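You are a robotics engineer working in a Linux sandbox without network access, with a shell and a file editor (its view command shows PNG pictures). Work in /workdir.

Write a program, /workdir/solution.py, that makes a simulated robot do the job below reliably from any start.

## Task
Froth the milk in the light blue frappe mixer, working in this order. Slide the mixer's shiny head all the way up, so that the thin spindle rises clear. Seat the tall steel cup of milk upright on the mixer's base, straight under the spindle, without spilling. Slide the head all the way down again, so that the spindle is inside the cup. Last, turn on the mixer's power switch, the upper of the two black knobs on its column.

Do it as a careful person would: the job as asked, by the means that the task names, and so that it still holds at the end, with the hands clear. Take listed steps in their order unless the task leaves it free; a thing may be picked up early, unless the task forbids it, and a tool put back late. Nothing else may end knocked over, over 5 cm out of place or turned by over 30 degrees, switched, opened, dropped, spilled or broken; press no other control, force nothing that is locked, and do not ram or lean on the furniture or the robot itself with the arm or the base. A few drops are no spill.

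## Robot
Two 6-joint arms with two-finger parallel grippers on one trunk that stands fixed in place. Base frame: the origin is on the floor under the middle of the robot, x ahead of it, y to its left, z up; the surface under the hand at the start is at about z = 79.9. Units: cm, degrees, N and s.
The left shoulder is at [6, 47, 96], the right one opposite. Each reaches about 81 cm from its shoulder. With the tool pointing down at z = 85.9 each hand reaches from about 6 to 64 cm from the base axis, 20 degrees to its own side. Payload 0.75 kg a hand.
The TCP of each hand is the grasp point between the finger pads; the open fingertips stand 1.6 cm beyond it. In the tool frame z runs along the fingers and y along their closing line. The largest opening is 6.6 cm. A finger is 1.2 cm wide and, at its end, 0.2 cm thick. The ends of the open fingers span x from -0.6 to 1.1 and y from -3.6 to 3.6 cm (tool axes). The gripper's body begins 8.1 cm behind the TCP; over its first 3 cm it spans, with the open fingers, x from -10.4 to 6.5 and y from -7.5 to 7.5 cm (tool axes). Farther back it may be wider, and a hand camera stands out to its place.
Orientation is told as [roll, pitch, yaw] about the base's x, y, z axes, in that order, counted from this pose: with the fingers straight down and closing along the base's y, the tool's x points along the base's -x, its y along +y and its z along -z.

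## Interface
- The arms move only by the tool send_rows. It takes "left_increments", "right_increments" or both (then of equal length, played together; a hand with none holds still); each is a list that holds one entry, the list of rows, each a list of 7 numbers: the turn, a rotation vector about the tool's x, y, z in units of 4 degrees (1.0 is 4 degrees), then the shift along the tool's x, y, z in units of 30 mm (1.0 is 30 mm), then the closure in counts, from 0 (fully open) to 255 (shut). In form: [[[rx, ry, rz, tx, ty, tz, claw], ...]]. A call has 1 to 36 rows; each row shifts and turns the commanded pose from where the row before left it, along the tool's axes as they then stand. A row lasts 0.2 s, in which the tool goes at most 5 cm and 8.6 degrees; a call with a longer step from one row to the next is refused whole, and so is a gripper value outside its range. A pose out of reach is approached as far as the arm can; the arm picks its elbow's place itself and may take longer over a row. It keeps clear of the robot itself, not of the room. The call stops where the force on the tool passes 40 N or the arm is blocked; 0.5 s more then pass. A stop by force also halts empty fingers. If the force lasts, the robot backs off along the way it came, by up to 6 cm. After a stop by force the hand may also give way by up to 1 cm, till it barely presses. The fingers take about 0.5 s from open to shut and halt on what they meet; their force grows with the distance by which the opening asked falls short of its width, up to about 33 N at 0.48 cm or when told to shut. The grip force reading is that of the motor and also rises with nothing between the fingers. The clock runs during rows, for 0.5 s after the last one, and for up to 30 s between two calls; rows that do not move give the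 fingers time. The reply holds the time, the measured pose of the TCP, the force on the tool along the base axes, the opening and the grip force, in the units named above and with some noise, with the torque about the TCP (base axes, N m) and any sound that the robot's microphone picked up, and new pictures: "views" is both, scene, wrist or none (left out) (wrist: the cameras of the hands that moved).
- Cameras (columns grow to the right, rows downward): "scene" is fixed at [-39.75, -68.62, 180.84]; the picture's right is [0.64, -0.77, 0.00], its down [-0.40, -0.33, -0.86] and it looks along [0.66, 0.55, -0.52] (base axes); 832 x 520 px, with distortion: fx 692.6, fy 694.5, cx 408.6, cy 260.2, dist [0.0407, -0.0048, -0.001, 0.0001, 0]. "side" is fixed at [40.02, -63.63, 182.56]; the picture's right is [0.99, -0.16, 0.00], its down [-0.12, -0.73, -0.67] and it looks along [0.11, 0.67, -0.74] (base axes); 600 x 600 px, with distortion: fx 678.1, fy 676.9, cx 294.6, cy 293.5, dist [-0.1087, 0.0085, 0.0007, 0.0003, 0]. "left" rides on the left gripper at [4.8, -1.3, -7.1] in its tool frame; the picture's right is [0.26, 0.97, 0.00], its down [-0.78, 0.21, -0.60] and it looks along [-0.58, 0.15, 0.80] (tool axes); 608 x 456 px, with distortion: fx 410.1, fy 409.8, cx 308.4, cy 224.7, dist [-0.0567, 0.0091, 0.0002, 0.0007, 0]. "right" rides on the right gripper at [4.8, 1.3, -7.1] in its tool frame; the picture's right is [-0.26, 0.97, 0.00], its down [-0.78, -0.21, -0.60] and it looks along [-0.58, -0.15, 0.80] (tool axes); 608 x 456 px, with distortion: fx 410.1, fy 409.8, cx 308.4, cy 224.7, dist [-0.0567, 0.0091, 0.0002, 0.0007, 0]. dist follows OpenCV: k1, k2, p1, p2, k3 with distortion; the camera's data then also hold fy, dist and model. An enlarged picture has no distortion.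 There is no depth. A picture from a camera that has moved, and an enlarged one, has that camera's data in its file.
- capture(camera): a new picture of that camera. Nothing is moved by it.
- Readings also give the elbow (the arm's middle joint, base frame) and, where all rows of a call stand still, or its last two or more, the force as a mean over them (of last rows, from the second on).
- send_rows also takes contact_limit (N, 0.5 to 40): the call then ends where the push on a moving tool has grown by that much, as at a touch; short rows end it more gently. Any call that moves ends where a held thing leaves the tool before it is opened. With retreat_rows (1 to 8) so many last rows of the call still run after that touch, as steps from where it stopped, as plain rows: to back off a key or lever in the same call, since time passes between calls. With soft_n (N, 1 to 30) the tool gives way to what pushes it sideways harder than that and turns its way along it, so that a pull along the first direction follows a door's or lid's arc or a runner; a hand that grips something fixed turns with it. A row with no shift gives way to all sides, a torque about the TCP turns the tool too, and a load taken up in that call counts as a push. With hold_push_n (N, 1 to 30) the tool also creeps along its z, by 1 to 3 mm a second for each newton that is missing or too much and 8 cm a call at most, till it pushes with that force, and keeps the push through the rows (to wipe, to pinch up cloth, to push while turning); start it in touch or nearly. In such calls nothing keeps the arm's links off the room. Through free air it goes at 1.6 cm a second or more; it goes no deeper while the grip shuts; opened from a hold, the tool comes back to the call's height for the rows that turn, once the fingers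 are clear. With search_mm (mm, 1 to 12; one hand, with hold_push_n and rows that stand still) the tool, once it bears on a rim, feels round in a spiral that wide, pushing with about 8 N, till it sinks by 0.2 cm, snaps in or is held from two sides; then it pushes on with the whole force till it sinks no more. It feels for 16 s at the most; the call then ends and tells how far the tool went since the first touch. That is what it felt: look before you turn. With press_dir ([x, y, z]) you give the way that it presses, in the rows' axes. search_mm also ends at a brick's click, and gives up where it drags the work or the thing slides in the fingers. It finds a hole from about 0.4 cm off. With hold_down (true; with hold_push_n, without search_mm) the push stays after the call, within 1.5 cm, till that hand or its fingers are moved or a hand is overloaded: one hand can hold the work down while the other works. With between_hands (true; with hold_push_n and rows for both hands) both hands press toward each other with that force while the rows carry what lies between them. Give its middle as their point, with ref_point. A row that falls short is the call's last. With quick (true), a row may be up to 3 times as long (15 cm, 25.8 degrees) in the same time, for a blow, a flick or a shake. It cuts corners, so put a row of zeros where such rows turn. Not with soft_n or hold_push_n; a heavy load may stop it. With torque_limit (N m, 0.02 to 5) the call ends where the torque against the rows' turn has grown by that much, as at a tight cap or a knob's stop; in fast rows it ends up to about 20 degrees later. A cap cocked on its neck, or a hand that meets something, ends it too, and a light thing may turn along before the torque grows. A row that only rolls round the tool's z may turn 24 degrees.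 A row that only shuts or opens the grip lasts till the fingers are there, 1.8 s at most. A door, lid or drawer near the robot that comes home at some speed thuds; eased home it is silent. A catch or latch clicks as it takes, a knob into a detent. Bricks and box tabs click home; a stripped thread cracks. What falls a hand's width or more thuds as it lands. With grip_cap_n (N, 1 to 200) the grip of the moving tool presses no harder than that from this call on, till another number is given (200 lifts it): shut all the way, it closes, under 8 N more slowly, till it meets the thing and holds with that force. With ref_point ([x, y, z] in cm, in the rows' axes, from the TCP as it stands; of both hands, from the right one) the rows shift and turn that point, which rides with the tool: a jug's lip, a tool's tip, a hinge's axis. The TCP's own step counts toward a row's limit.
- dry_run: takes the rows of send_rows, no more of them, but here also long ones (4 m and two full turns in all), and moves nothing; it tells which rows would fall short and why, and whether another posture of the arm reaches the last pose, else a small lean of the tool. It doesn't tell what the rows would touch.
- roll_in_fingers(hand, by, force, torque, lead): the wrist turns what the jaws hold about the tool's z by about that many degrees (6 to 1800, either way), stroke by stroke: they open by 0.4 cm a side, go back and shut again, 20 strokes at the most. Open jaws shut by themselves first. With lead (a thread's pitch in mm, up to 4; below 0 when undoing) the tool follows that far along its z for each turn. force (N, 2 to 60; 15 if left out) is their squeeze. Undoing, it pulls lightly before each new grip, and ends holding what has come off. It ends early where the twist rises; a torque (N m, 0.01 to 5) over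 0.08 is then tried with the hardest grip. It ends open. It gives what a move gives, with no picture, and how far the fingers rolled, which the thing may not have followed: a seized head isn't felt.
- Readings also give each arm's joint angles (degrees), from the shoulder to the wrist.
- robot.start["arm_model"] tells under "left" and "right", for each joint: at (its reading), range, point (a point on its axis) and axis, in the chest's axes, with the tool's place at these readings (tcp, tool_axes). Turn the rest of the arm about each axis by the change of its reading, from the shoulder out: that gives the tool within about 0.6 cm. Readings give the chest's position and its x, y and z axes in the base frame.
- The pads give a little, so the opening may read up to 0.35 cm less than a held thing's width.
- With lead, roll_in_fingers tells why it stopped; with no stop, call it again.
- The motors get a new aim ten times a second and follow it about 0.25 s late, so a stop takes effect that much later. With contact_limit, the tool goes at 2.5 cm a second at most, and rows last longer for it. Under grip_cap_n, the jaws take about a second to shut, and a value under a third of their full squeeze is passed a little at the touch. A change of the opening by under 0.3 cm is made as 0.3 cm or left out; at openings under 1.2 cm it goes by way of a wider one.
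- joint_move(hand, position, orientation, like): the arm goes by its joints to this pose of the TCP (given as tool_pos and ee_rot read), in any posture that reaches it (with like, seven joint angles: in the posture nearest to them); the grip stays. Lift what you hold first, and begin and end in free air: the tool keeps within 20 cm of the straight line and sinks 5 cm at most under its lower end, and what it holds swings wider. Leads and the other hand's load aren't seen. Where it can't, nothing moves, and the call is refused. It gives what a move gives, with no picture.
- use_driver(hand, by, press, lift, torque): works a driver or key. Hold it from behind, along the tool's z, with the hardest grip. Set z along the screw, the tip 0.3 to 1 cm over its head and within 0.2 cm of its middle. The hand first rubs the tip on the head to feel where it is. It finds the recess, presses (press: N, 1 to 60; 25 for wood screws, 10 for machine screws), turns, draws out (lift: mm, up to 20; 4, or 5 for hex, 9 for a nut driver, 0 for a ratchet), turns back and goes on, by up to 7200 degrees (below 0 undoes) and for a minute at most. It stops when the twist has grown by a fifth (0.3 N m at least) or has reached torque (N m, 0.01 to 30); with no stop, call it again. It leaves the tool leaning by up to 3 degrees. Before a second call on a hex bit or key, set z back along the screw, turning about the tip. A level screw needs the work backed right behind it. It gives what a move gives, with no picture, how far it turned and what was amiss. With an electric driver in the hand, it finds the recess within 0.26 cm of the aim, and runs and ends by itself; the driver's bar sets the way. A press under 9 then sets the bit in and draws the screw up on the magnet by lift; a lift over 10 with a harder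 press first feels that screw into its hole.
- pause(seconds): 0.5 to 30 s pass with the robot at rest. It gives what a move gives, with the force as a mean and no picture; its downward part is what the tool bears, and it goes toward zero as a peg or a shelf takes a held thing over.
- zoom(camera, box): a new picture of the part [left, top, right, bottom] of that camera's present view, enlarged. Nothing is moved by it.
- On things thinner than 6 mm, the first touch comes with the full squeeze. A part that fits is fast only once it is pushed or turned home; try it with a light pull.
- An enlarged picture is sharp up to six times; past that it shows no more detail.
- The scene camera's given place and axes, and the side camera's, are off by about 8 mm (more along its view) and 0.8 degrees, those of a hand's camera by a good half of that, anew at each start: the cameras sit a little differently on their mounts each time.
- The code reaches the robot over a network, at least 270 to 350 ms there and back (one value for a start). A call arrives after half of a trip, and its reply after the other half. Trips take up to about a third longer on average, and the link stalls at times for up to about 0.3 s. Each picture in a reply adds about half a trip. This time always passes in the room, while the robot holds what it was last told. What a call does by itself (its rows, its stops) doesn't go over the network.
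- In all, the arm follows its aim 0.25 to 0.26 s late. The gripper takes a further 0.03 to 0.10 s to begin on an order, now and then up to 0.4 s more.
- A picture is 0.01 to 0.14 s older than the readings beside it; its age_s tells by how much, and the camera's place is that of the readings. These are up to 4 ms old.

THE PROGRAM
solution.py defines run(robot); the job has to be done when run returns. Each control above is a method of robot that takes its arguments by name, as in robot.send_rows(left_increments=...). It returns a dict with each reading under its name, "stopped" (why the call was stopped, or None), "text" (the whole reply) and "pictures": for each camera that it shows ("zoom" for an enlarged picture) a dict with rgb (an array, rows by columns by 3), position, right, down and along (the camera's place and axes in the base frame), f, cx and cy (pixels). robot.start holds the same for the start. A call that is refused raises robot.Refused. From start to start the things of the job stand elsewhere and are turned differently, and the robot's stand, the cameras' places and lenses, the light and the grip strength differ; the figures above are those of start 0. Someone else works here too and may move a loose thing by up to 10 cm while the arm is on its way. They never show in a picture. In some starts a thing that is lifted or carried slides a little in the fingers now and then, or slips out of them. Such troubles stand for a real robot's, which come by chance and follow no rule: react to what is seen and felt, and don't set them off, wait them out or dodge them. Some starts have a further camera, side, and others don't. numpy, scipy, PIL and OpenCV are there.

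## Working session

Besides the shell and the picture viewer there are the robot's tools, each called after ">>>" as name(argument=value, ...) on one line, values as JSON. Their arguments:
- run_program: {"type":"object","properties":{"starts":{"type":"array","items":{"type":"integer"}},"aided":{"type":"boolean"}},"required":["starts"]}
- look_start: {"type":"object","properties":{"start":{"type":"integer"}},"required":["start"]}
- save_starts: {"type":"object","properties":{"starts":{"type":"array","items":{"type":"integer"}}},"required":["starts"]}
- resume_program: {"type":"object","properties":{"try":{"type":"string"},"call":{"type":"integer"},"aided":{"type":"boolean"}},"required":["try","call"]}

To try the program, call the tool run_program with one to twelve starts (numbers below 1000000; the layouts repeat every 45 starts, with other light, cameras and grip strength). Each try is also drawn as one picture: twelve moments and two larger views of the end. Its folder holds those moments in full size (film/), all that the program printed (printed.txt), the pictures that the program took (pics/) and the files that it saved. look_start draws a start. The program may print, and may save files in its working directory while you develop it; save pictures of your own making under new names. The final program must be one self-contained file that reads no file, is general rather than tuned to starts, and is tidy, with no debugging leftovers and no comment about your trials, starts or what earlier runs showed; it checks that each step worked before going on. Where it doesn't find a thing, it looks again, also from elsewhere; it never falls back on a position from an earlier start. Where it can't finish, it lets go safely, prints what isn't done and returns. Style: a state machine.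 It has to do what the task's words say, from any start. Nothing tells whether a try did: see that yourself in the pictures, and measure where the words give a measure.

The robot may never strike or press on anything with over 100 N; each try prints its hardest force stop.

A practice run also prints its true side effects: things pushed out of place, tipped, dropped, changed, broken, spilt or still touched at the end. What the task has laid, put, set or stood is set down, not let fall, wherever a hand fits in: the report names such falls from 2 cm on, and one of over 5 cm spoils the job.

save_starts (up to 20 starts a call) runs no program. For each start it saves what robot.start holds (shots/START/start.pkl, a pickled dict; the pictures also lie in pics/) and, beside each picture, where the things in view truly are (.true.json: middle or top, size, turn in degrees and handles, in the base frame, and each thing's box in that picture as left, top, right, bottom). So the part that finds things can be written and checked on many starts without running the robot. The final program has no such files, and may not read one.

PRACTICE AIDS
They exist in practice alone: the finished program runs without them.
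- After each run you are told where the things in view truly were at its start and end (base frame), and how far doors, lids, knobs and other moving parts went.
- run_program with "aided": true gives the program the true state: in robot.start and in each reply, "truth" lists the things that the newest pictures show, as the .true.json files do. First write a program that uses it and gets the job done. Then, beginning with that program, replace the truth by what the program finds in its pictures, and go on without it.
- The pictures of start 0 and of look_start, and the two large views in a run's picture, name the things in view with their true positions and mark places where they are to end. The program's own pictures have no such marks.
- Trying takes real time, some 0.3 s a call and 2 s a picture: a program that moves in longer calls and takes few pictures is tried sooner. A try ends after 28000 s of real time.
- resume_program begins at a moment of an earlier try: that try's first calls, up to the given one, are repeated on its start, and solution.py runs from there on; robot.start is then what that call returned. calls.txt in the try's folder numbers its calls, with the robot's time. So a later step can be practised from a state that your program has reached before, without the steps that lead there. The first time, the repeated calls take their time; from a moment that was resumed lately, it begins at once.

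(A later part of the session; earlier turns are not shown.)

```bash
cd /workdir && cat src/e_plans.py && cat src/d_arm.py
```

```text
# ---------------------------------------------------------------------------- plans

# The cup's way: perhaps to a relay spot that both arms reach, to the gate before the base,
# up onto a porch beside the head, and from there sliding to the seat under the spindle.
RELAY_SPOTS = np.array([[x, y, COUNTER] for x in (-17, -19, -22, -25) for y in range(-10, 18, 3)])
GATE = np.array([-16.5, 0.0, COUNTER])
PORCHES = np.array([[-4.4, 4.6, 0.0], [-4.4, -4.6, 0.0]])
SEAT = np.zeros(3)
WORKTOP = np.array([[-40.0, -30.0], [22.0, 56.0]])
BAR_OPENING, RIM_OPENING, FIN_OPENING = 4.4, 2.8, 2.6
PUSH_HEIGHT, PUSH_OPENINGS = 4.0, (4.8, 5.5, 6.2, 4.0, 3.2)


def fixed_obstacles():
    """The counter, the wall, the rows of machines to either side and the mixer's body."""
    return [solid([-38, -300, -80], [30, 300, COUNTER]), solid([24, -300, -80], [99, 300, 99]),
            solid([-14.5, 38, -80], [99, 300, 65]), solid([-13, -300, -80], [99, -26.5, 42]),
            solid(*BASE), solid(*COLUMN), solid(*PANEL), solid(*(FIN + SPEED_KNOB), 1)]


def head_obstacles(lift):
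    def round_part(low, high, radius):
        return solid(EZ * (low + lift), EZ * (high + lift), radius)

    return [round_part(1, 19, 0.3), round_part(19, 20, 4.4), round_part(20, 27, 5), round_part(27, 30, 4),
            solid(*(CARRIAGE + EZ * lift)), solid(*(HANDLE + EZ * lift))]


def cup_obstacle(foot, handle):
    reach = CUP_RADIUS if handle is not None else 7.2
    parts = [solid(foot, foot + EZ * CUP_HEIGHT, reach)]
    if handle is not None:
        grip = foot + 6 * heading(handle)
        parts.append(solid(grip, grip + EZ * 10.6, 1.2))
    return parts


def viewpoints(arm, target, distance, pitch, swing, rolls):
    """Options for the hand's pose that put the target in the middle of its camera's picture."""
    for nearer, steeper, aside, roll in itertools.product(
            (0, -0.15, 0.15, 0.3, -0.4, -0.8), (0, -10, 10, 20, -20), (0, -12, 12, -25, 25), rolls):
        axes = aim(arm.facing(target) + swing + aside, pitch + steeper, roll) @ turn(EY, 36)
        pose = frame(axes, target - axes @ at(arm.mount, EZ * distance * (1 - nearer)))
        yield 4 * abs(nearer) + abs(steeper) / 12 + abs(aside) / 20 + abs(roll) / 200, [pose]


def bar_grasp(yaw, pitch, roll, lift):
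    axes = turn(EY, pitch) @ aim(yaw, 0, roll)
    return frame(axes, BAR + EZ * lift - axes @ [0.4, 0, 0.2])


def levered(arm, q, place):
    """Joints that bring the held bar to a place by tipping the hand.

    The shoulder stays and the elbow gives way to the load, so that their friction helps to bear it.
    """
    pose = arm.pose_at(q)
    wanted = q[1:3] + [0, 0.12 * (place - pose[:3, 3])[2]]

    def joints(angles):
        return arm.joints_for(frame(turn(EY, angles[0]) @ pose[:3, :3] @ turn(EY, angles[1]), place))

    def misfit(angles):
        new = joints(angles)
        return np.r_[new[1:3] - wanted, np.maximum(abs(q + wrap(new - q)) - WOUND_UP, 0) / 3, angles / 200]

    return joints(least_squares(misfit, [0, 0]).x)


def bar_options(arm, lift, end):
    """Options for the hand's poses: before the bar, on it, at the end of its way and drawn back."""
    def pitch(height):
        return 29 - 3.7 * height

    for aside, roll in itertools.product((-34, -27, -20, -14, 14, 20, 27, 34), (-90, 90)):
        yaws = [arm.facing(BAR) + aside + np.sign(aside) * 0.6 * height for height in (lift, end)]
        first, last = (bar_grasp(yaw, pitch(height), roll, height) for yaw, height in zip(yaws, (lift, end)))
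        yield (np.mean(yaws) / 30) ** 2 + 4 / abs(aside), [backed(first, 7), first, last, backed(last, 7)]


def rim_grasp(foot, yaw, pitch, side):
    """The pinch on the cup's tapered wall, on its left (side 1) or right (side -1) as the hand sees it.

    It is deep, so that a cup that slides down onto its support still has a finger in it.
    A flatter hand dips in less far, or its inner finger would wedge against the rim and tilt the cup.
    """
    depth = np.interp(pitch, (31, 42, 50, 58), (0.85, 1.5, 2.7, 3.2))
    lean = turn(heading(yaw), side * CUP_TAPER)
    rim = foot + 0.65 * heading(yaw) + side * 3.15 * heading(yaw + 90) + EZ * CUP_HEIGHT
    axes = lean @ aim(yaw, pitch)
    return frame(axes, rim - depth * lean[:, 2] - axes @ FINGER_CORNERS[2])


def off_the_rim(pose):
    """The way of the opened hand out of the cup."""
    above = shifted(backed(pose, 4), 1.2 * EZ)
    return [above, shifted(above, 1.5 * EZ - 5.5 * heading(bearing(pose[:, 2])))]


def overhangs(foot):
    """Whether a cup set down here, perhaps hanging askew, might land on the base's edge."""
    return -2.5 < np.maximum(BASE[0] - foot, foot - BASE[1])[:2].max() < CUP_RADIUS + 4


def carry_route(start, end):
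    """Places for the cup's foot: low over the counter, round the base, and onto it from the front."""
    low = EZ * 1.4
    route = [start, start + low]
    climbs = end[2] > start[2]
    last = GATE + EY * np.clip(start[1], end[1] - 3, end[1] + 3) if climbs else end
    if ray_entry(start, last[None], grown(BASE, CUP_RADIUS + 2))[0] < 1 and abs(start[1]) > BASE[1, 1]:
        route.append(GATE + low + EY * np.sign(start[1]) * 15)
    if climbs:
        return route + [last + low, last * [1, 1, 0] + 0.8 * EZ, end + 0.2 * EZ, end]
    return route + [end + low, end]


def hindrance(foot, handle):
    """How much, up to 1, the handle of a cup on the base stands where a pushing finger has to go."""
    return (foot[2] > COUNTER) * max(0, 1 - abs(abs(wrap(handle - bearing(foot - SEAT))) - 38) / 20)


def carry_options(arm, start, end, handle):
    """Options for the hand's poses: two above the cup, those that hold it, and two that leave it."""
    route = carry_route(start, end)
    to_go = np.array([norm((foot - end)[:2]) for foot in route])
    for pitch, side, first, last in itertools.product(
            (58, 54, 50, 46, 42, 37, 31, 66), (-1, 1), (0, -15, 15, -28, 28, -42, 42), (0, -12, 12, -24, 24)):
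        if first * last < 0:
            continue
        pinched = arm.facing(start) + first + 90 * side
        crowding = max(0, 1 - abs(wrap(handle - pinched - 10 * side)) / 75)
        asides = last + (first - last) * np.minimum(to_go / np.clip(to_go[0], 0.01, 14), 1)
        poses = [rim_grasp(foot, arm.facing(foot) + aside, pitch, side) for foot, aside in zip(route, asides)]
        cost = ((pitch - 58) / 9) ** 2 + (abs(first) + abs(last) + abs(first - last)) / 80 + 20 * crowding
        cost += hindrance(end, handle + bearing(poses[-1][:, 1]) - bearing(poses[0][:, 1]))
        yield cost, [*off_the_rim(poses[0])[::-1], *poses, *off_the_rim(poses[-1])]


def push_options(start, handle, opening):
    """Options for the poses in which the spread fingertips come to the cup and slide it to the seat.

    The push stays well within the angle in which the two tips cradle the cup, or it would drift aside.
    """
    leeway = math.degrees(math.asin(opening / 2 / CUP_RADIUS)) - 17
    for aside, pitch in itertools.product(np.linspace(-leeway, leeway, 21), (32, 24, 40)):
        yaw = bearing(SEAT - start) + aside
        handle_span = abs(math.sin(math.radians(handle - yaw))) * np.array([CUP_RADIUS, 7.2]) + [-0.9, 0.9]
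        crowded = abs(wrap(handle - yaw)) > 90 and handle_span[0] < opening / 2 < handle_span[1]
        tips = EZ * PUSH_HEIGHT - (math.sqrt(CUP_RADIUS ** 2 - opening ** 2 / 4) + 0.2) * heading(yaw)
        last = frame(aim(yaw, pitch), tips - aim(yaw, pitch) @ FINGER_CORNERS[1])
        yield (abs(aside) / 15 + abs(pitch - 32) / 15 + (np.inf if crowded else 0),
               [backed(shifted(last, start), 7), shifted(last, start - 1.2 * heading(yaw)),
                shifted(last, 0.7 * unit(start)), last])


def roll_options(angle):
    """Options for the hand's poses: before the power knob, rolling its fin to the stop, and drawn back."""
    tips = np.vstack(both_fingers(FINGER_CORNERS[1:3], 1.8))
    for yaw, pitch, flip in itertools.product(range(8, 45, 4), range(-10, 41, 5), (1, -1)):
        along, rolls = aim(yaw, pitch)[:, 2], []
        for turned in np.linspace(angle, KNOB_TRAVEL + 15, 5):
            closing = flip * unit(np.cross(turn(EX, turned) @ EZ, along))
            rolls.append(np.c_[np.cross(closing, along), closing, along])
        lead = max((tips @ axes[0]).max() for axes in rolls)
        poses = [frame(axes, np.r_[KNOB_DISC - lead, (POWER_KNOB - 1.1 * along)[1:]]) for axes in rolls]
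        yield (yaw ** 2 + 0.6 * pitch ** 2) / 400, [backed(poses[0], 8), *poses, backed(poses[-1], 9)]


def sweep_options(angle):
    """Options for the poses in which one finger of the open hand, swung from the wrist, sweeps the fin on.

    It takes the fin's lower end for the first half of the way, and its upper end for the rest.
    """
    end, onward, lever = (-1, 54, 1.0) if angle < 35 else (1, KNOB_TRAVEL + 18, 1.35)
    start = POWER_KNOB + turn(EX, angle) @ [-1.85, end * 1.4, end * 1.2]
    goal = POWER_KNOB + turn(EX, onward) @ [-1.85, end * 0.7, end * lever]
    fingertip = both_fingers(FINGER_BALLS[0, :3], FULL_OPENING)[1]
    for yaw, pitch, roll in itertools.product(range(-16, 33, 2), range(-21, 1, 3), range(40, 73, 8)):
        axes = aim(yaw, pitch, roll)
        wrist = start - axes @ (fingertip + HAND * EZ)
        swing = Rotation.from_rotvec(np.cross(unit(start - wrist), unit(goal - wrist))).as_matrix()
        first, last = (backed(frame(turned, wrist), -HAND) for turned in (axes, swing @ axes))
        yield (yaw ** 2 + pitch ** 2) / 800, [backed(first, 5), first, last, backed(last, 5)]


# ---------------------------------------------------------------------------- the arm

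SHOULDERS = {"left": np.array([6.0, 47.0, 96.0]), "right": np.array([6.0, -47.0, 96.0])}
UPPER_ARM, FOREARM, HAND, ELBOW_BEND = 30.59, 30.0, 20.0, 11.25
JOINT_LOW = np.array([-110, -90, 26, -168, 10, -168])
JOINT_HIGH = np.array([110, 69, 160, 168, 122, 168])
JOINT_STOPS = np.array([[-174, -103, 14, -173, -104, -173], [174, 69.5, 177, 173, 125, 173]])
STRETCHED_ELBOW, WOUND_UP = 70, 150
JOINT_STIFFNESS = np.array([3.8, 4.0, 14.0, 1.0, 2.0, 0.3])

# How far the joints' readings, the mixer's first pose and the camera's mount are likely to be off.
JOINT_ERRORS = np.array([1.0, 0.3, 0.4, 2.6, 1.8, 2.8])
MIXER_ERRORS = np.array([3.0, 3.0, 2.0, 0.35, 0.3, 1.5])
MOUNT_ERRORS = np.array([0.06, 0.06, 0.12, 0.25, 0.25, 0.25])

# The hand as balls: x, y, z in the tool's frame and a radius.
FINGER_BALLS = np.array([[0.4, 0.1, 1.1, 0.5], [0.3, 0.6, -0.8, 1.1], [0, 1.5, -3.5, 2], [0, 2, -6.5, 2.4]])
BODY_BALLS = np.array([[0, -5.2, -9.8, 2.4], [0, 5.2, -9.8, 2.4], [0, 0, -12, 4], [0, 0, -16, 4],
                       [4.6, 0, -8, 2.3], [-7.4, 0, -10.5, 3.3], [-4.5, 0, -13, 3]])


class GiveUp(Exception):
    """The job cannot go on."""


class Stopped(Exception):
    """A move has ended against something."""


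def links(shoulder, q):
    """The elbow, the wrist and the tool's pose in the base frame."""
    outward = heading(q[0])
    upper, fore = math.radians(q[1] + ELBOW_BEND), math.radians(q[1] + q[2])
    elbow = shoulder + UPPER_ARM * (math.sin(upper) * outward + math.cos(upper) * EZ)
    wrist = elbow + FOREARM * (math.sin(fore) * outward + math.cos(fore) * EZ)
    arm, hand = Rotation.from_euler("ZYZ", [[q[0], q[1] + q[2], 0], q[3:]], degrees=True).as_matrix()
    return elbow, wrist, frame(arm @ hand, wrist + HAND * arm @ hand[:, 2])


def solve_joints(shoulder, pose):
    """The joints for a tool pose in the base frame; the elbow is straight if it is out of reach."""
    reach = pose[:3, 3] - HAND * pose[:3, 2] - shoulder
    length = norm(reach)
    slope = math.degrees(math.acos(reach[2] / length))
    upper, fore = (math.degrees(math.acos(min(1, (a * a + length * length - b * b) / (2 * a * length))))
                   for a, b in ((UPPER_ARM, FOREARM), (FOREARM, UPPER_ARM)))
    hand = (turn(EZ, bearing(reach)) @ turn(EY, slope + fore)).T @ pose[:3, :3]
    wrist = map(bearing, (hand[:, 2], [hand[2, 2], norm(hand[:2, 2])], [-hand[2, 0], hand[2, 1]]))
    return np.array([bearing(reach), slope - upper - ELBOW_BEND, upper + fore + ELBOW_BEND, *wrist])


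def straight(*poses):
    """Closely spaced poses along straight lines through the given ones."""
    path = [poses[0]]
    for a, b in zip(poses, poses[1:]):
        step = untwist(inv(a) @ b)
        count = math.ceil(max(norm(step[:3]) / 1.5, norm(step[3:]) / 5, 1))
        path += [a @ twist(step * k / count) for k in range(1, count + 1)]
    return path


def detours(start, goal):
    """Paths between two postures: the direct one, then ones that draw the arm in and straighten its wrist."""
    dice, ends = np.random.default_rng(0), np.array([start, goal])
    for width in np.minimum(np.arange(200) / 15, 1):
        folded = [0, -35, dice.uniform(100, 150), 0, 12, 0]
        shares = dice.random((2, 2)) @ [[0, 1, 1, 0, 0, 0], [0, 0, 0, 0, 1, 0]]
        vias = ends + width * (shares * (folded - ends) + dice.normal(size=(2, 6)) * [6, 6, 6, 4, 8, 8])
        corners = [start, *np.clip(vias, JOINT_LOW, JOINT_HIGH), goal]
        yield np.vstack([np.linspace(a, b, 2 + int(abs((b - a) / [2, 2, 3, 6, 6, 8]).max()))[1:]
                         for a, b in zip(corners, corners[1:])])


def spread_about(point, shift, swing):
    """Twists for errors of a pose: shifts, and turns about a point."""
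    spread = np.diag([shift] * 3 + [swing] * 3)
    spread[:3, 3:] = np.cross(point, np.eye(3)).T * math.radians(swing)
    return spread


def solid(low, high, radius=0.0):
    """An obstacle: a box, widened sideways by a radius."""
    return np.r_[low, high, radius]


class Arm:
    """One arm, which learns from its camera where it truly is against the mixer."""

    def __init__(self, robot, side):
        self.robot, self.side, self.shoulder = robot, side, SHOULDERS[side]
        self.reply = robot.start
        self.home = self.goal = self.measured
        self.claw = 0
        self.sense = np.zeros(6)
        self.learnt_leads = np.zeros((2, 6))
        self.trim, self.push = np.zeros(6), np.zeros(3)
        self.command = links(self.shoulder, self.home + self.leads(self.home)[1] * [0, 1, 1, 0, 0, 0])[2]
        self.mount = self.finger_mount = self.mixer = self.first_mixer = None
        self.errors = np.zeros(18)
        self.sightings = []

    # What the arm knows

    def read(self, name):
        return np.array(self.reply[f"{self.side}_{name}"], float)

    def read_pose(self):
        axes = Rotation.from_euler("xyz", self.read("ee_rot"), degrees=True).as_matrix() @ TOOL_DOWN
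        return frame(axes, self.read("tool_pos"))

    @property
    def measured(self):
        return solve_joints(self.shoulder, self.read_pose())

    @property
    def pose(self):
        return self.pose_at(self.measured)

    @property
    def opening(self):
        return float(self.read("grip_width"))

    @property
    def root(self):
        return at(inv(self.mixer), self.shoulder)

    def pose_at(self, q):
        return inv(self.mixer) @ links(self.shoulder, q + self.errors[:6])[2]

    def joints_for(self, pose):
        return solve_joints(self.shoulder, self.mixer @ pose) - self.errors[:6]

    def facing(self, point):
        return bearing(point - self.root)

    def distance(self, point):
        return norm((point - self.root)[:2])

    def expect_mixer(self, mixer):
        self.first_mixer, self.sightings = mixer, []
        self.set_errors(np.zeros(18))

    def set_errors(self, errors):
        self.errors = errors
        self.mixer = self.first_mixer @ twist(errors[6:12])
        self.mount = twist(errors[12:]) @ self.finger_mount

    def picture(self):
        self.reply = {**self.reply, **self.robot.capture(camera=self.side)}
        return self.reply["pictures"][self.side]

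    def find_mount(self):
        """Learn how the camera sits, turning the hand for another background if need be."""
        for roll in (0, 40, -40):
            if roll:
                self.follow([self.home + [0, 0, 0, 0, 0, roll]], 3)
            self.finger_mount, share = fit_mount(self.picture(), self.side)
            if share > 0.7:
                return
        raise GiveUp(f"the {self.side} camera does not show its fingers")

    def glance(self):
        """A view placed in the mixer's frame by the arm's readings."""
        view = View(self.picture())
        view.mask_fingers(self.finger_mount, self.opening)
        view.pose = self.pose @ self.mount
        return view

    def look(self, screens):
        """A view placed by what it shows of the mixer, which also refines the arm's errors."""
        view = self.glance()
        shift, swing, reach = ((3.0, 4.0, 100), (1.0, 2.0, 40), (0.6, 1.0, 20), (0.3, 0.6, 0))[
            min(len(self.sightings), 3)]
        count, share, weights = fit_outline(view, view.paint(), lambda eye: mixer_outline(eye, screens),
                                            spread_about(view.eye, shift, swing), reach)
        if count >= (50 if reach else 20) and share > 0.55:
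            play = spread_about(view.eye, 0.06, 0.18)
            values, axes = np.linalg.eigh(weights @ inv(np.eye(6) + play @ play.T @ weights))
            self.sightings.append((self.measured, inv(view.pose), (axes * np.sqrt(abs(values))).T))
            self.calibrate()
        else:
            view.pose = self.pose @ self.mount
        return view

    def calibrate(self):
        likely = np.r_[JOINT_ERRORS, MIXER_ERRORS, MOUNT_ERRORS]

        def misfit(errors):
            self.set_errors(errors)
            return np.concatenate([errors / likely] + [
                softened(weight @ untwist(self.pose_at(q) @ self.mount @ seen), 2.5)
                for q, seen, weight in self.sightings])

        self.set_errors(least_squares(misfit, self.errors).x)

    # Planning

    def clearance(self, q, obstacles, opening):
        elbow, wrist, pose = links(self.shoulder, q + self.errors[:6])
        hand = np.vstack([*both_fingers(FINGER_BALLS[:, :3], opening), BODY_BALLS[:, :3]])
        centres = at(inv(self.mixer), np.vstack([at(pose, hand), np.linspace(wrist, elbow, 7)]))[:, None]
        radii = np.r_[FINGER_BALLS[:, 3], FINGER_BALLS[:, 3], BODY_BALLS[:, 3], [4.2] * 7]
        gaps = np.maximum(np.maximum(obstacles[:, :3] - centres, centres - obstacles[:, 3:6]), 0)
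        sideways = np.maximum(norm(gaps[..., :2], axis=-1) - obstacles[:, 6], 0)
        return (np.hypot(sideways, gaps[..., 2]).min(1) - radii).min()

    def strain(self, path, obstacles, opening, room):
        """A cost for joint values that come near their limits or within room of an obstacle."""
        path = np.array(path)
        spare = np.minimum(path - JOINT_LOW, JOINT_HIGH - path).min(0)
        if spare.min() < 0 or abs(np.diff(path, axis=0)).max(initial=0) > 100:
            return np.inf
        gap = min(self.clearance(q, obstacles, opening) for q in path)
        if gap < 0:
            return np.inf
        cramp = np.maximum(1 - spare / [16, 16, 36, 16, 16, 16], 0) ** 2 @ [3, 3, 10, 3, 3, 3]
        return cramp + max(1 - gap / room, 0) ** 2 * 8

    def choose(self, options, obstacles, opening, room):
        """Of (cost, poses) options, the poses that cost least with their strain, or None."""
        best, least = None, np.inf
        for cost, poses in sorted(options, key=lambda option: option[0]):
            if cost >= least:
                break
            path = [self.joints_for(pose) for pose in poses]
            cost += self.strain(path, obstacles, opening, room)
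            if cost < least:
                best, least = poses, cost
        return best

    # Moving

    def leads(self, q):
        """How far each joint's command must run ahead of it, against friction, in either sense."""
        lean = math.sin(math.radians(q[1] + ELBOW_BEND))
        return self.learnt_leads + [[-0.2, -1.75 - 1.35 * lean, -1.0, -0.2, -0.3, -0.2],
                                    [0.2, 0.05 - 0.55 * lean, -0.2, 0.2, 0.1, 0.2]]

    def levers(self, q):
        """For each joint, the tool's shift and turn (in its own axes) for one degree."""
        back = inv(self.pose_at(q))
        return np.array([untwist(back @ self.pose_at(q + step)) for step in np.eye(6) / 10]) * 10

    def bend(self, q, push):
        """How far the soft joints give way when the tool pushes with this force."""
        return np.degrees(self.levers(q)[:, :3] @ (push @ self.pose_at(q)[:3, :3]) / 100) / JOINT_STIFFNESS

    def send(self, commands):
        """Play the commanded poses, one row each."""
        rows = []
        for command in commands:
            step = untwist(inv(self.command) @ command)
            count = math.ceil(max(norm(step[:3]) / 4.7, norm(step[3:]) / 8.2, 1))
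            for k in range(count):
                row = untwist(inv(twist(step * k / count)) @ twist(step * (k + 1) / count))
                rows.append([*(row[3:] / 4).tolist(), *(row[:3] / 3).tolist(), self.claw])
            self.command = command
        for k in range(0, len(rows), 36):
            self.reply = self.robot.send_rows(**{f"{self.side}_increments": [rows[k:k + 36]]})
            if self.reply["stopped"]:
                self.rest()
                sag = self.leads(self.goal).mean(0) * [0, 1, 0, 0, 0, 0]
                self.command = links(self.shoulder, self.goal + sag)[2]
                raise Stopped(self.reply["stopped"])

    def milestones(self, path):
        """How far it is from the present goal to each of these joint values, turns counted in."""
        path = np.array([self.goal, *path])
        poses = [links(self.shoulder, q)[2] for q in path]
        steps = np.array([untwist(inv(a) @ b) for a, b in zip(poses, poses[1:])])
        return np.cumsum(1e-6 + np.max([norm(steps[:, :3], axis=1), norm(steps[:, 3:], axis=1) / 2,
                                        abs(np.diff(path, axis=0)).max(1) / 3], axis=0))

    def glide(self, path, speed, push=None):
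        """Ease through joint values at about this speed (cm a row), ending with this push on the work."""
        marks, path = np.r_[0, self.milestones(path)], np.array([self.goal, *path])
        count = math.ceil(marks[-1] / speed) + 3
        pace = np.minimum(np.minimum(np.arange(count), np.arange(count)[::-1]) + 0.5, 3)
        commands = []
        old_push, self.push = self.push, self.push if push is None else np.array(push, float)
        for share in np.cumsum(pace) / pace.sum():
            q = np.array([np.interp(share * marks[-1], marks, joint) for joint in path.T])
            self.sense = np.clip(self.sense + (q - self.goal) / 0.08, -1, 1)
            self.goal = q
            back, forth = self.leads(q)
            lead = self.trim + back + (forth - back) * (1 + self.sense) / 2
            if old_push.any() or self.push.any():
                lead += self.bend(q, old_push + share * (self.push - old_push))
            commands.append(links(self.shoulder, np.clip(q + lead, *JOINT_STOPS))[2])
        self.send(commands)

    def follow(self, path, speed, push=None):
        """Glide along the path. A stretched arm's own friction may stop it: go on while that gains ground."""
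        while True:
            to_go, opening = self.milestones(path)[-1], self.opening
            try:
                return self.glide(path, speed, push)
            except Stopped:
                passed = norm(np.array(path) - self.goal, axis=1).argmin()
                path = path[min(passed + 1, len(path) - 1):]
                left = self.milestones(path)[-1]
                if self.goal[2] > STRETCHED_ELBOW or left > to_go - 0.1 or self.opening < opening / 2:
                    raise
                if left < 0.5:
                    return None

    def line(self, *poses, speed=1.5, push=None):
        path = straight(self.pose_at(self.goal), *poses)[1:]
        self.follow([self.joints_for(pose) for pose in path], speed, push)

    def settle(self, tolerance=0.2):
        """Work off what friction has left between the tool and its goal, sparing the sticky shoulder."""
        weights, reluctance = np.repeat([1, 0.1], 3), np.diag([0.1, 20, 0.1, 0.05, 0.05, 0.05])
        goal = self.goal
        for _ in range(5):
            miss = untwist(inv(self.pose) @ self.pose_at(goal))
            if not tolerance < norm(miss[:3]) < 2.5:
                break
            step = np.linalg.lstsq(np.vstack([(self.levers(goal) * weights).T, reluctance]),
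                                   np.r_[miss * weights, np.zeros(6)], rcond=None)[0]
            self.trim += step
            self.sense = np.clip(self.sense + step / 0.25, -1, 1)
            with contextlib.suppress(Stopped):
                self.glide([goal], 1)

    def travel(self, goal, obstacles):
        """Go to joint values through free air."""
        start = self.goal
        ends = [self.clearance(q, obstacles, self.opening) for q in (start, goal)]
        best, most = None, -np.inf
        for path in detours(start, goal):
            growth = 0.25 * np.arange(-1, len(path) - 1)
            wanted = np.minimum(np.minimum(ends[0] + growth, ends[1] + growth[::-1]), 4)
            spare = min(self.clearance(q, obstacles, self.opening) - gap for q, gap in zip(path, wanted))
            if spare > most + 0.2:
                best, most = path, spare
            if most > -0.3:
                break
        if most < -2.5:
            raise GiveUp(f"the {self.side} arm has no free way")
        self.trim = np.zeros(6)
        self.follow(best, 3.5)
        self.learn_lag(self.sense * (abs(goal - start) > 3))

    def learn_lag(self, moved):
        """Put a small lag in free air down to friction, and a large one to a command that was cut short."""
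        for rows in (0, 4):
            self.send([self.command] * rows)
            miss = inv(self.pose_at(self.goal)) @ self.pose
            if norm(untwist(miss) / np.repeat([1.6, 2.4], 3)) < 1:
                lag = np.clip(self.goal - self.measured, -1, 1)
                self.learnt_leads += 0.4 * lag * [moved < -0.9, moved > 0.9]
                return
        self.command = self.command @ miss

    def grip(self, opening):
        """Set the fingers' opening; gives the opening that they reach."""
        self.claw = round(SHUT * (1 - opening / FULL_OPENING))
        self.send([self.command] * 3)
        return self.opening

    def rest(self):
        """Take the place where the tool is for its goal."""
        self.goal, self.sense, self.trim = self.measured, np.zeros(6), np.zeros(6)

    def relax(self):
        """Stop pressing on whatever the tool touches."""
        self.rest()
        with contextlib.suppress(Stopped):
            self.glide([self.goal], 1, push=np.zeros(3))
```

```bash
cd /workdir && cat src/c_vision.py | sed -n 1,338p
```

```text
# ---------------------------------------------------------------------------- seeing

def blur(image, sigma):
    return cv2.GaussianBlur(image, (0, 0), sigma)


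def sample(image, pixels):
    grid = pixels.reshape(-1, pixels.shape[-2], 2).astype(np.float32)
    values = cv2.remap(image, np.clip(grid, -9, 9999), None, cv2.INTER_LINEAR)
    return values.reshape(pixels.shape[:-1] + image.shape[2:])


class View:
    """An undistorted picture. Its pose is the camera's place, at first in the robot's base frame."""

    def __init__(self, picture):
        self.focal = np.array([picture["f"], picture.get("fy", picture["f"])], float)
        self.centre = np.array([picture["cx"], picture["cy"]], float)
        rgb = np.asarray(picture["rgb"], np.float32)
        self.size = rgb.shape[1::-1]
        if picture.get("dist") is not None:
            lens = np.vstack([np.c_[np.diag(self.focal), self.centre], EZ])
            maps = cv2.initUndistortRectifyMap(lens, np.array(picture["dist"], float), None, lens,
                                               self.size, cv2.CV_32FC1)
            rgb = cv2.remap(rgb, *maps, cv2.INTER_LINEAR, borderMode=cv2.BORDER_REPLICATE)
        self.rgb = blur(rgb, 0.7)
        axes = np.c_[picture["right"], picture["down"], picture["along"]]
        self.pose = frame(Rotation.from_matrix(axes).as_matrix(), picture["position"])
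        self.free = np.ones(rgb.shape[:2], np.float32)

    @property
    def eye(self):
        return self.pose[:3, 3]

    def project(self, points, pose=None):
        pose = self.pose if pose is None else pose
        local = (points - pose[:3, 3]) @ pose[:3, :3]
        return local[..., :2] / np.maximum(local[..., 2:], 0.3) * self.focal + self.centre

    def across(self, normals):
        """The normals in the picture of planes through the eye."""
        return unit((normals @ self.pose[:3, :3])[..., :2])

    def pixels_per_cm(self, point):
        return self.focal[0] / norm(point - self.eye)

    def on_level(self, pixel, height):
        ray = self.pose[:3, :3] @ np.r_[(pixel - self.centre) / self.focal, 1]
        return self.eye + ray * (height - self.eye[2]) / min(ray[2], -0.05)

    def mask_fingers(self, mount, opening):
        mask = np.zeros(self.free.shape, np.uint8)
        for hull in FINGER_HULLS:
            for corners in both_fingers(hull, opening):
                cv2.fillConvexPoly(mask, cv2.convexHull(self.project(corners, mount).astype(np.int32)), 1)
        self.free = 1 - cv2.dilate(mask, np.ones((7, 7), np.uint8)).astype(np.float32)

    def paint(self):
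        """How surely each pixel is light blue, and a linear shade that places its edges."""
        red, green, blue = cv2.split(self.rgb)
        cyan = (green + blue) / 2
        hue = np.log((cyan + 20) / (red + 20))
        level = np.clip(0.5 + hue / 0.24, 0, 1) * np.clip((blue - 25) / 40, 0, 1)
        return level * np.clip((blue / (green + 1) - 0.7) / 0.12, 0, 1), 1.1 * cyan - red

    def darkness(self):
        return np.clip((130 - self.rgb.max(-1)) / 70, 0, 1), -self.rgb.mean(-1)

    def grain(self, sigma):
        """The edges' direction as a vector of twice their angle, and their energy."""
        shade = np.log(self.rgb + 30)
        gy, gx = np.gradient(shade, axis=(0, 1))
        xx, yy, xy = (blur(g.mean(-1), sigma) for g in (gx * gx, gy * gy, gx * gy))
        return np.dstack([xx - yy, 2 * xy]), xx + yy


def doubled(normals):
    x, y = normals[..., 0], normals[..., 1]
    return np.stack([x * x - y * y, 2 * x * y], -1)


def softened(residuals, scale):
    """Residuals in which outliers count for little."""
    return np.sign(residuals) * scale * np.sqrt(np.log1p((residuals / scale) ** 2))


def slide_outline(view, level, points, normals, reach):
    """The pixels of the outline once it is shifted, rolled and scaled onto the level's edges."""
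    slope = np.dstack(np.gradient(blur(level, 4))[::-1]) * view.free[..., None]
    steps = np.arange(-reach, reach + 1, 4)
    shifts = np.stack(np.meshgrid(steps, steps), -1).reshape(-1, 1, 2)
    pixels, across = view.project(points), view.across(normals)
    middle = np.clip(pixels, 0, view.size).mean(0)
    best, best_score = pixels, -np.inf
    for roll, scale in itertools.product((-6, -3, 0, 3, 6), (0.9, 0.95, 1, 1.05, 1.1)):
        tries = scale * (pixels - middle) @ turn(EZ, roll)[:2, :2] + middle + shifts
        scores = -np.einsum("ijk,jk->i", sample(slope, tries), across)
        if scores.max() > best_score:
            best, best_score = tries[scores.argmax()], scores.max()
    return best


def peaks(offsets, strength):
    """The index and the interpolated offset of each row's maximum."""
    index = np.clip(strength.argmax(1), 1, len(offsets) - 2)
    a, b, c = (strength[np.arange(len(index)), index + k] for k in (-1, 0, 1))
    part = np.clip((c - a) / np.maximum(2 * b - a - c, 1e-9), -1, 1) / 2
    return index, offsets[index] + part * (offsets[1] - offsets[0])


def fit_outline(view, layers, outline, spread, reach):
    """Correct the view's pose till the outline lies on the edges of the layers.

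    The columns of spread are the pose's likely errors, as twists in the outline's frame. Gives the
    number and share of the points that match, and the weights (information) of the fitted twist.
    """
    level, shade = layers
    start, x = view.pose, np.zeros(spread.shape[1] + 1)

    def pose(x):
        return twist(spread @ x[:-1]) @ start

    points, normals = outline(view.eye)
    near = sample(view.free, view.project(points)) > 0 if len(points) else np.zeros(0, bool)
    if near.sum() < 15:
        return 0, 0.0, None
    if reach:
        slid = slide_outline(view, level, points, normals, reach)[near]
        x = least_squares(lambda x: np.r_[(view.project(points[near], pose(x)) - slid).ravel() / 20, x], x).x
        view.pose = pose(x)
    for width in (10, 6, 3):
        points, normals = outline(view.eye)
        offsets = np.arange(-width - 2, width + 2.1, 0.5)
        pixels, across = view.project(points), view.across(normals)
        lines = pixels[:, None] + offsets[:, None] * across[:, None]
        levels, shades = sample(level, lines), sample(shade, lines)
        drop = levels[:, :-8] - levels[:, 8:]
        steep = np.maximum(shades[:, 3:-5] - shades[:, 5:-3], 0)
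        index, offset = peaks(offsets[4:-4], steep * np.clip(drop, 0, 0.6))
        visible = sample(view.free, lines).min(1) > 0.99
        found = visible & (drop[np.arange(len(index)), index] > 0.25)
        edges, points, across = (pixels + offset[:, None] * across)[found], points[found], across[found]

        def misses(camera):
            return ((view.project(points, camera) - edges) * across).sum(1)

        x = least_squares(lambda x: np.r_[softened(misses(pose(x)) + x[-1] / 2, width / 4), x], x).x
        view.pose = pose(x)
    rest = misses(view.pose)
    good = abs(rest + x[-1] / 2) < 1.3
    slopes = np.array([(misses(twist(step) @ view.pose) - rest)[good] for step in np.eye(6) / 100]) * 100
    return good.sum(), good.sum() / max(visible.sum(), 1), slopes @ slopes.T / 6


def fit_mount(picture, side):
    """The hand camera's true pose in the tool's frame, from where it sees the open fingers."""
    sign = 1 if side == "right" else -1
    view = View(picture)
    view.pose = frame(turn(EZ, 90 + sign * 14.85) @ turn(EX, -36.65), (4.8, sign * 1.3, -7.1))
    spread = np.kron(np.eye(2), view.pose[:3, :3]) * [0.3, 0.3, 0.5, 0.2, 0.2, 0.2]
    _, share, _ = fit_outline(view, view.darkness(), finger_outline, spread, 48)
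    return view.pose, share


def fit_mixer(view, mixer, reach, tilt):
    """Improve a guess of the mixer's pose in the base frame; gives the points that match, and it."""
    camera, view.pose = view.pose, inv(mixer) @ view.pose
    count, share, _ = fit_outline(view, view.paint(), lambda eye: mixer_outline(eye, head_boxes(0)),
                                  np.diag([12, 12, 0.4 + tilt, tilt, tilt, 8]), reach)
    mixer, view.pose = camera @ inv(view.pose), camera
    return count if share > 0.4 else 0, mixer


def locate_mixer(view, tilt=0.3):
    """The mixer's pose in the base frame, tried at each large light blue patch, or None."""
    mask = (blur(view.paint()[0], 2) > 0.6).astype(np.uint8)
    _, _, stats, centres = cv2.connectedComponentsWithStats(cv2.dilate(mask, np.ones((7, 7), np.uint8)))
    height = COUNTER_ABOVE_FLOOR - COUNTER
    places = [view.on_level(centres[k], height + 17) - [9, 0, 17]
              for k in 1 + np.argsort(-stats[1:, cv2.CC_STAT_AREA])[:8]]
    best, most = None, 60
    for place in [p for p in places if 20 < p[0] < 120 and abs(p[1]) < 110][:3]:
        for yaw in (0, -20, 20):
            _, mixer = fit_mixer(view, frame(turn(EZ, yaw), place), 80, tilt)
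            count, mixer = fit_mixer(view, mixer, 12, tilt)
            if count > most:
                best, most = mixer, count
            if most > 130:
                return best
    return best


def upright(pose, height):
    return frame(turn(EZ, bearing(pose[:, 0])), (*pose[:2, 3], height))


def cup_outline(eye, feet):
    """Points and tangents for cups that stand at these feet: the rim (32), foot and sides."""
    facing = np.degrees(np.arctan2(eye[1] - feet[:, 1], eye[0] - feet[:, 0]))[:, None]
    angle = facing + np.r_[np.arange(32) * 11.25, np.linspace(-70, 70, 9), [-85] * 4, [85] * 4]
    radius = np.r_[[RIM_RADIUS] * 32, [CUP_RADIUS] * 9, [4, 4, 3.8, 3.6] * 2]
    height = np.r_[[CUP_HEIGHT] * 32, [0.1] * 9, [1, 2.5, 8.5, 10] * 2]
    points = feet[:, None] + radius[:, None] * heading(angle) + height[:, None] * EZ
    tangents = heading(angle + 90)
    tangents[:, 41:] = EZ
    return points, tangents


def support(places):
    """The height of what a cup would stand on at these places."""
    places = np.asarray(places)[..., :2]
    return np.where(((places > BASE[0, :2]) & (places < BASE[1, :2])).all(-1), 0.0, COUNTER)


def line_scores(view, field, points, tangents):
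    """How well the edges in the picture run along these tangents, from -1 to 1, and which are seen."""
    pixels = view.project(points)
    across = view.across(np.cross(tangents, points - view.eye))
    return (sample(field, pixels) * doubled(across)).sum(-1), sample(view.free, pixels)


def edge_field(view, sigma, contrast):
    direction, energy = view.grain(sigma)
    return direction / (energy + contrast ** 2 / sigma)[..., None]


def cup_scores(view, field, feet):
    scores, seen = line_scores(view, field, *cup_outline(view.eye, feet))
    ends = np.r_[6:11, 22:27]
    rim = (scores * seen)[:, :32].sum(1) / np.maximum(seen[:, :32].sum(1), 26)
    rim_ends = (scores * seen)[:, ends].sum(1) / np.maximum(seen[:, ends].sum(1), 7)
    body = ((scores * seen)[:, 32:].sum(1) + 0.5) / (seen[:, 32:].sum(1) + 2)
    return 0.5 * rim + 0.25 * rim_ends + 0.25 * body


def fit_rim(view, foot):
    """The foot of an upright cup, moved on its level till its rim fits the picture."""
    scale = view.pixels_per_cm(foot + EZ * CUP_HEIGHT)
    direction, _ = view.grain(np.clip(0.08 * scale, 0.8, 3))
    points, tangents = (a[0, :32] for a in cup_outline(view.eye, foot[None]))
    x = np.zeros(2)
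    for width in np.maximum(np.array([0.5, 0.3, 0.2]) * scale, 2):
        pixels = view.project(points + [*x, 0])
        across = view.across(np.cross(tangents, points - view.eye))
        offsets = np.linspace(-width, width, 21)
        lines = pixels[:, None] + offsets[:, None] * across[:, None]
        _, offset = peaks(offsets, (sample(direction, lines) * doubled(across)[:, None]).sum(-1))
        edges = pixels + offset[:, None] * across
        across = across * (sample(view.free, lines).min(1, keepdims=True) > 0.99)
        x = least_squares(lambda x: np.r_[softened(
            ((view.project(points + [*x, 0]) - edges) * across).sum(1), width / 2) / 2, x], x).x
    return foot + [*x, 0]


def find_cups(view, area, count=1):
    """The likeliest feet of the cup within an area (two corners), each with a score up to 1."""
    scale = view.pixels_per_cm(np.r_[np.mean(area, 0), CUP_HEIGHT + COUNTER])
    grid = np.stack(np.meshgrid(*(np.arange(a, b, 0.4) for a, b in zip(*area))), -1).reshape(-1, 2)
    feet = np.c_[grid, support(grid)]
    field = edge_field(view, np.clip(0.2 * scale, 1, 4), 0.03)
    batches = np.array_split(feet, 1 + len(feet) // 4000)
    scores = np.concatenate([cup_scores(view, field, batch) for batch in batches])
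    field = edge_field(view, np.clip(0.1 * scale, 0.8, 2.5), 0.03)
    found = []
    for _ in range(count + 2):
        foot = feet[scores.argmax()]
        scores[norm(feet - foot, axis=1) < 2.5] = -1
        foot = fit_rim(view, foot)
        found.append((cup_scores(view, field, foot[None])[0], foot))
    return sorted(found, key=lambda cup: -cup[0])[:count]


def spindle_in_cup(view):
    score, foot = find_cups(view, square((0, 0), 3))[0]
    return score > 0.55 and norm(foot) < 1.5


def rim_drop(view, pinch, foot):
    """How far the rim of a cup, pinched with its foot here, has slid down since; with a score."""
    angle = bearing(view.eye - foot) + np.linspace(-60, 60, 40)
    near_rim = foot + RIM_RADIUS * heading(angle) + CUP_HEIGHT * EZ
    tries = np.array(list(itertools.product(np.arange(-0.8, 2.5, 0.05), range(-4, 17), range(-12, 13, 4))))
    turns = turn(tries[:, 1:] @ [heading(bearing(foot - pinch) - 90), EZ], 1).transpose(0, 2, 1)
    points = (near_rim - pinch) @ turns + pinch - tries[:, :1, None] * EZ
    scores, seen = line_scores(view, edge_field(view, 3, 0.03), points, heading(angle + 90) @ turns)
    oddness = norm((tries - [0, 6, 0]) / [2, 4, 5], axis=1) ** 2
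    scores = (scores * seen).sum(1) / (seen.sum(1) + 4) - 0.01 * oddness
    return scores.max(), tries[scores.argmax(), 0]


def handle_votes(view, foot):
    """For each of HANDLE_ANGLES, how much the picture speaks for the cup's handle pointing there."""
    radius = np.r_[np.linspace(4.0, 6.2, 8), [6.8] * 8]
    height = np.r_[[10.2] * 8, np.linspace(3.2, 9.0, 8)]
    outward = heading(HANDLE_ANGLES)[:, None]
    points = foot + radius[:, None] * outward + height[:, None] * EZ
    tangents = np.where((radius < 6.5)[:, None], outward, EZ)
    field = edge_field(view, np.clip(0.25 * view.pixels_per_cm(foot + 9 * EZ), 1, 6), 0.06)
    scores, seen = line_scores(view, field, points, tangents)
    rays = points[..., None, :] + np.arange(1, 16)[:, None] * unit(view.eye - points)[..., None, :] - foot
    hidden = ((norm(rays[..., :2], axis=-1) < CUP_RADIUS) & (rays[..., 2] < CUP_HEIGHT)).any(-1)
    return ((scores - 0.25) * seen * ~hidden).sum(1)


def head_lift(view):
    """How far the head stands above its lowest place, with a score up to 1."""
    corners = BAR + np.array([[4.5, -3.5, 0], [0, -3.5, 0], [0, 3.5, 0], [4.5, 3.5, 0]])
    core = np.vstack([np.linspace(a, b, n + 2)[1:-1] for a, b, n in zip(corners, corners[1:], (4, 8, 4))])
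    along = np.repeat([EX, EY, EX], (4, 8, 4), 0)
    ring = bearing(view.eye) + np.linspace(-70, 70, 12)
    field = edge_field(view, 1.2, 0.04)
    dark = np.clip((150 - view.rgb.max(-1)) / 60, 0, 1)
    best = (0.0, 0.0)
    for lift in np.arange(-1, HEAD_TRAVEL + 1, 0.05):
        centre = core + EZ * lift
        side = 0.7 * unit(np.cross(along, centre - view.eye))
        points = np.vstack([centre + side, centre - side, 5 * heading(ring) + EZ * (20 + lift)])
        scores, seen = line_scores(view, field, points, np.vstack([along, along, heading(ring + 90)]))
        score = (scores * seen).sum() / max(seen.sum(), 30) * sample(dark, view.project(centre)).mean()
        best = max(best, (score, lift))
    return best


def knob_angle(view):
    """How far the power knob's white stripe is turned clockwise from upright, with its contrast."""
    angles = np.arange(-40, 131, 2)
    stripe = np.roll(heading(angles + 90), 1, -1)[:, None] * np.linspace(0.5, 1.3, 6)[:, None]
    across = unit(np.cross(EX, stripe))
    shade = view.rgb.min(-1) * view.free
    best = (0.0, 0.0)
    for shift in itertools.product([-2.25], *[np.linspace(-0.2, 0.2, 11)] * 2):
        on, left, right = (sample(shade, view.project(POWER_KNOB + shift + stripe + k * across))
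                           for k in (0, -0.3, 0.3))
        contrast = (on - np.maximum(left, right)).mean(1)
        best = max(best, (contrast.max(), angles[contrast.argmax()]))
    return best
```

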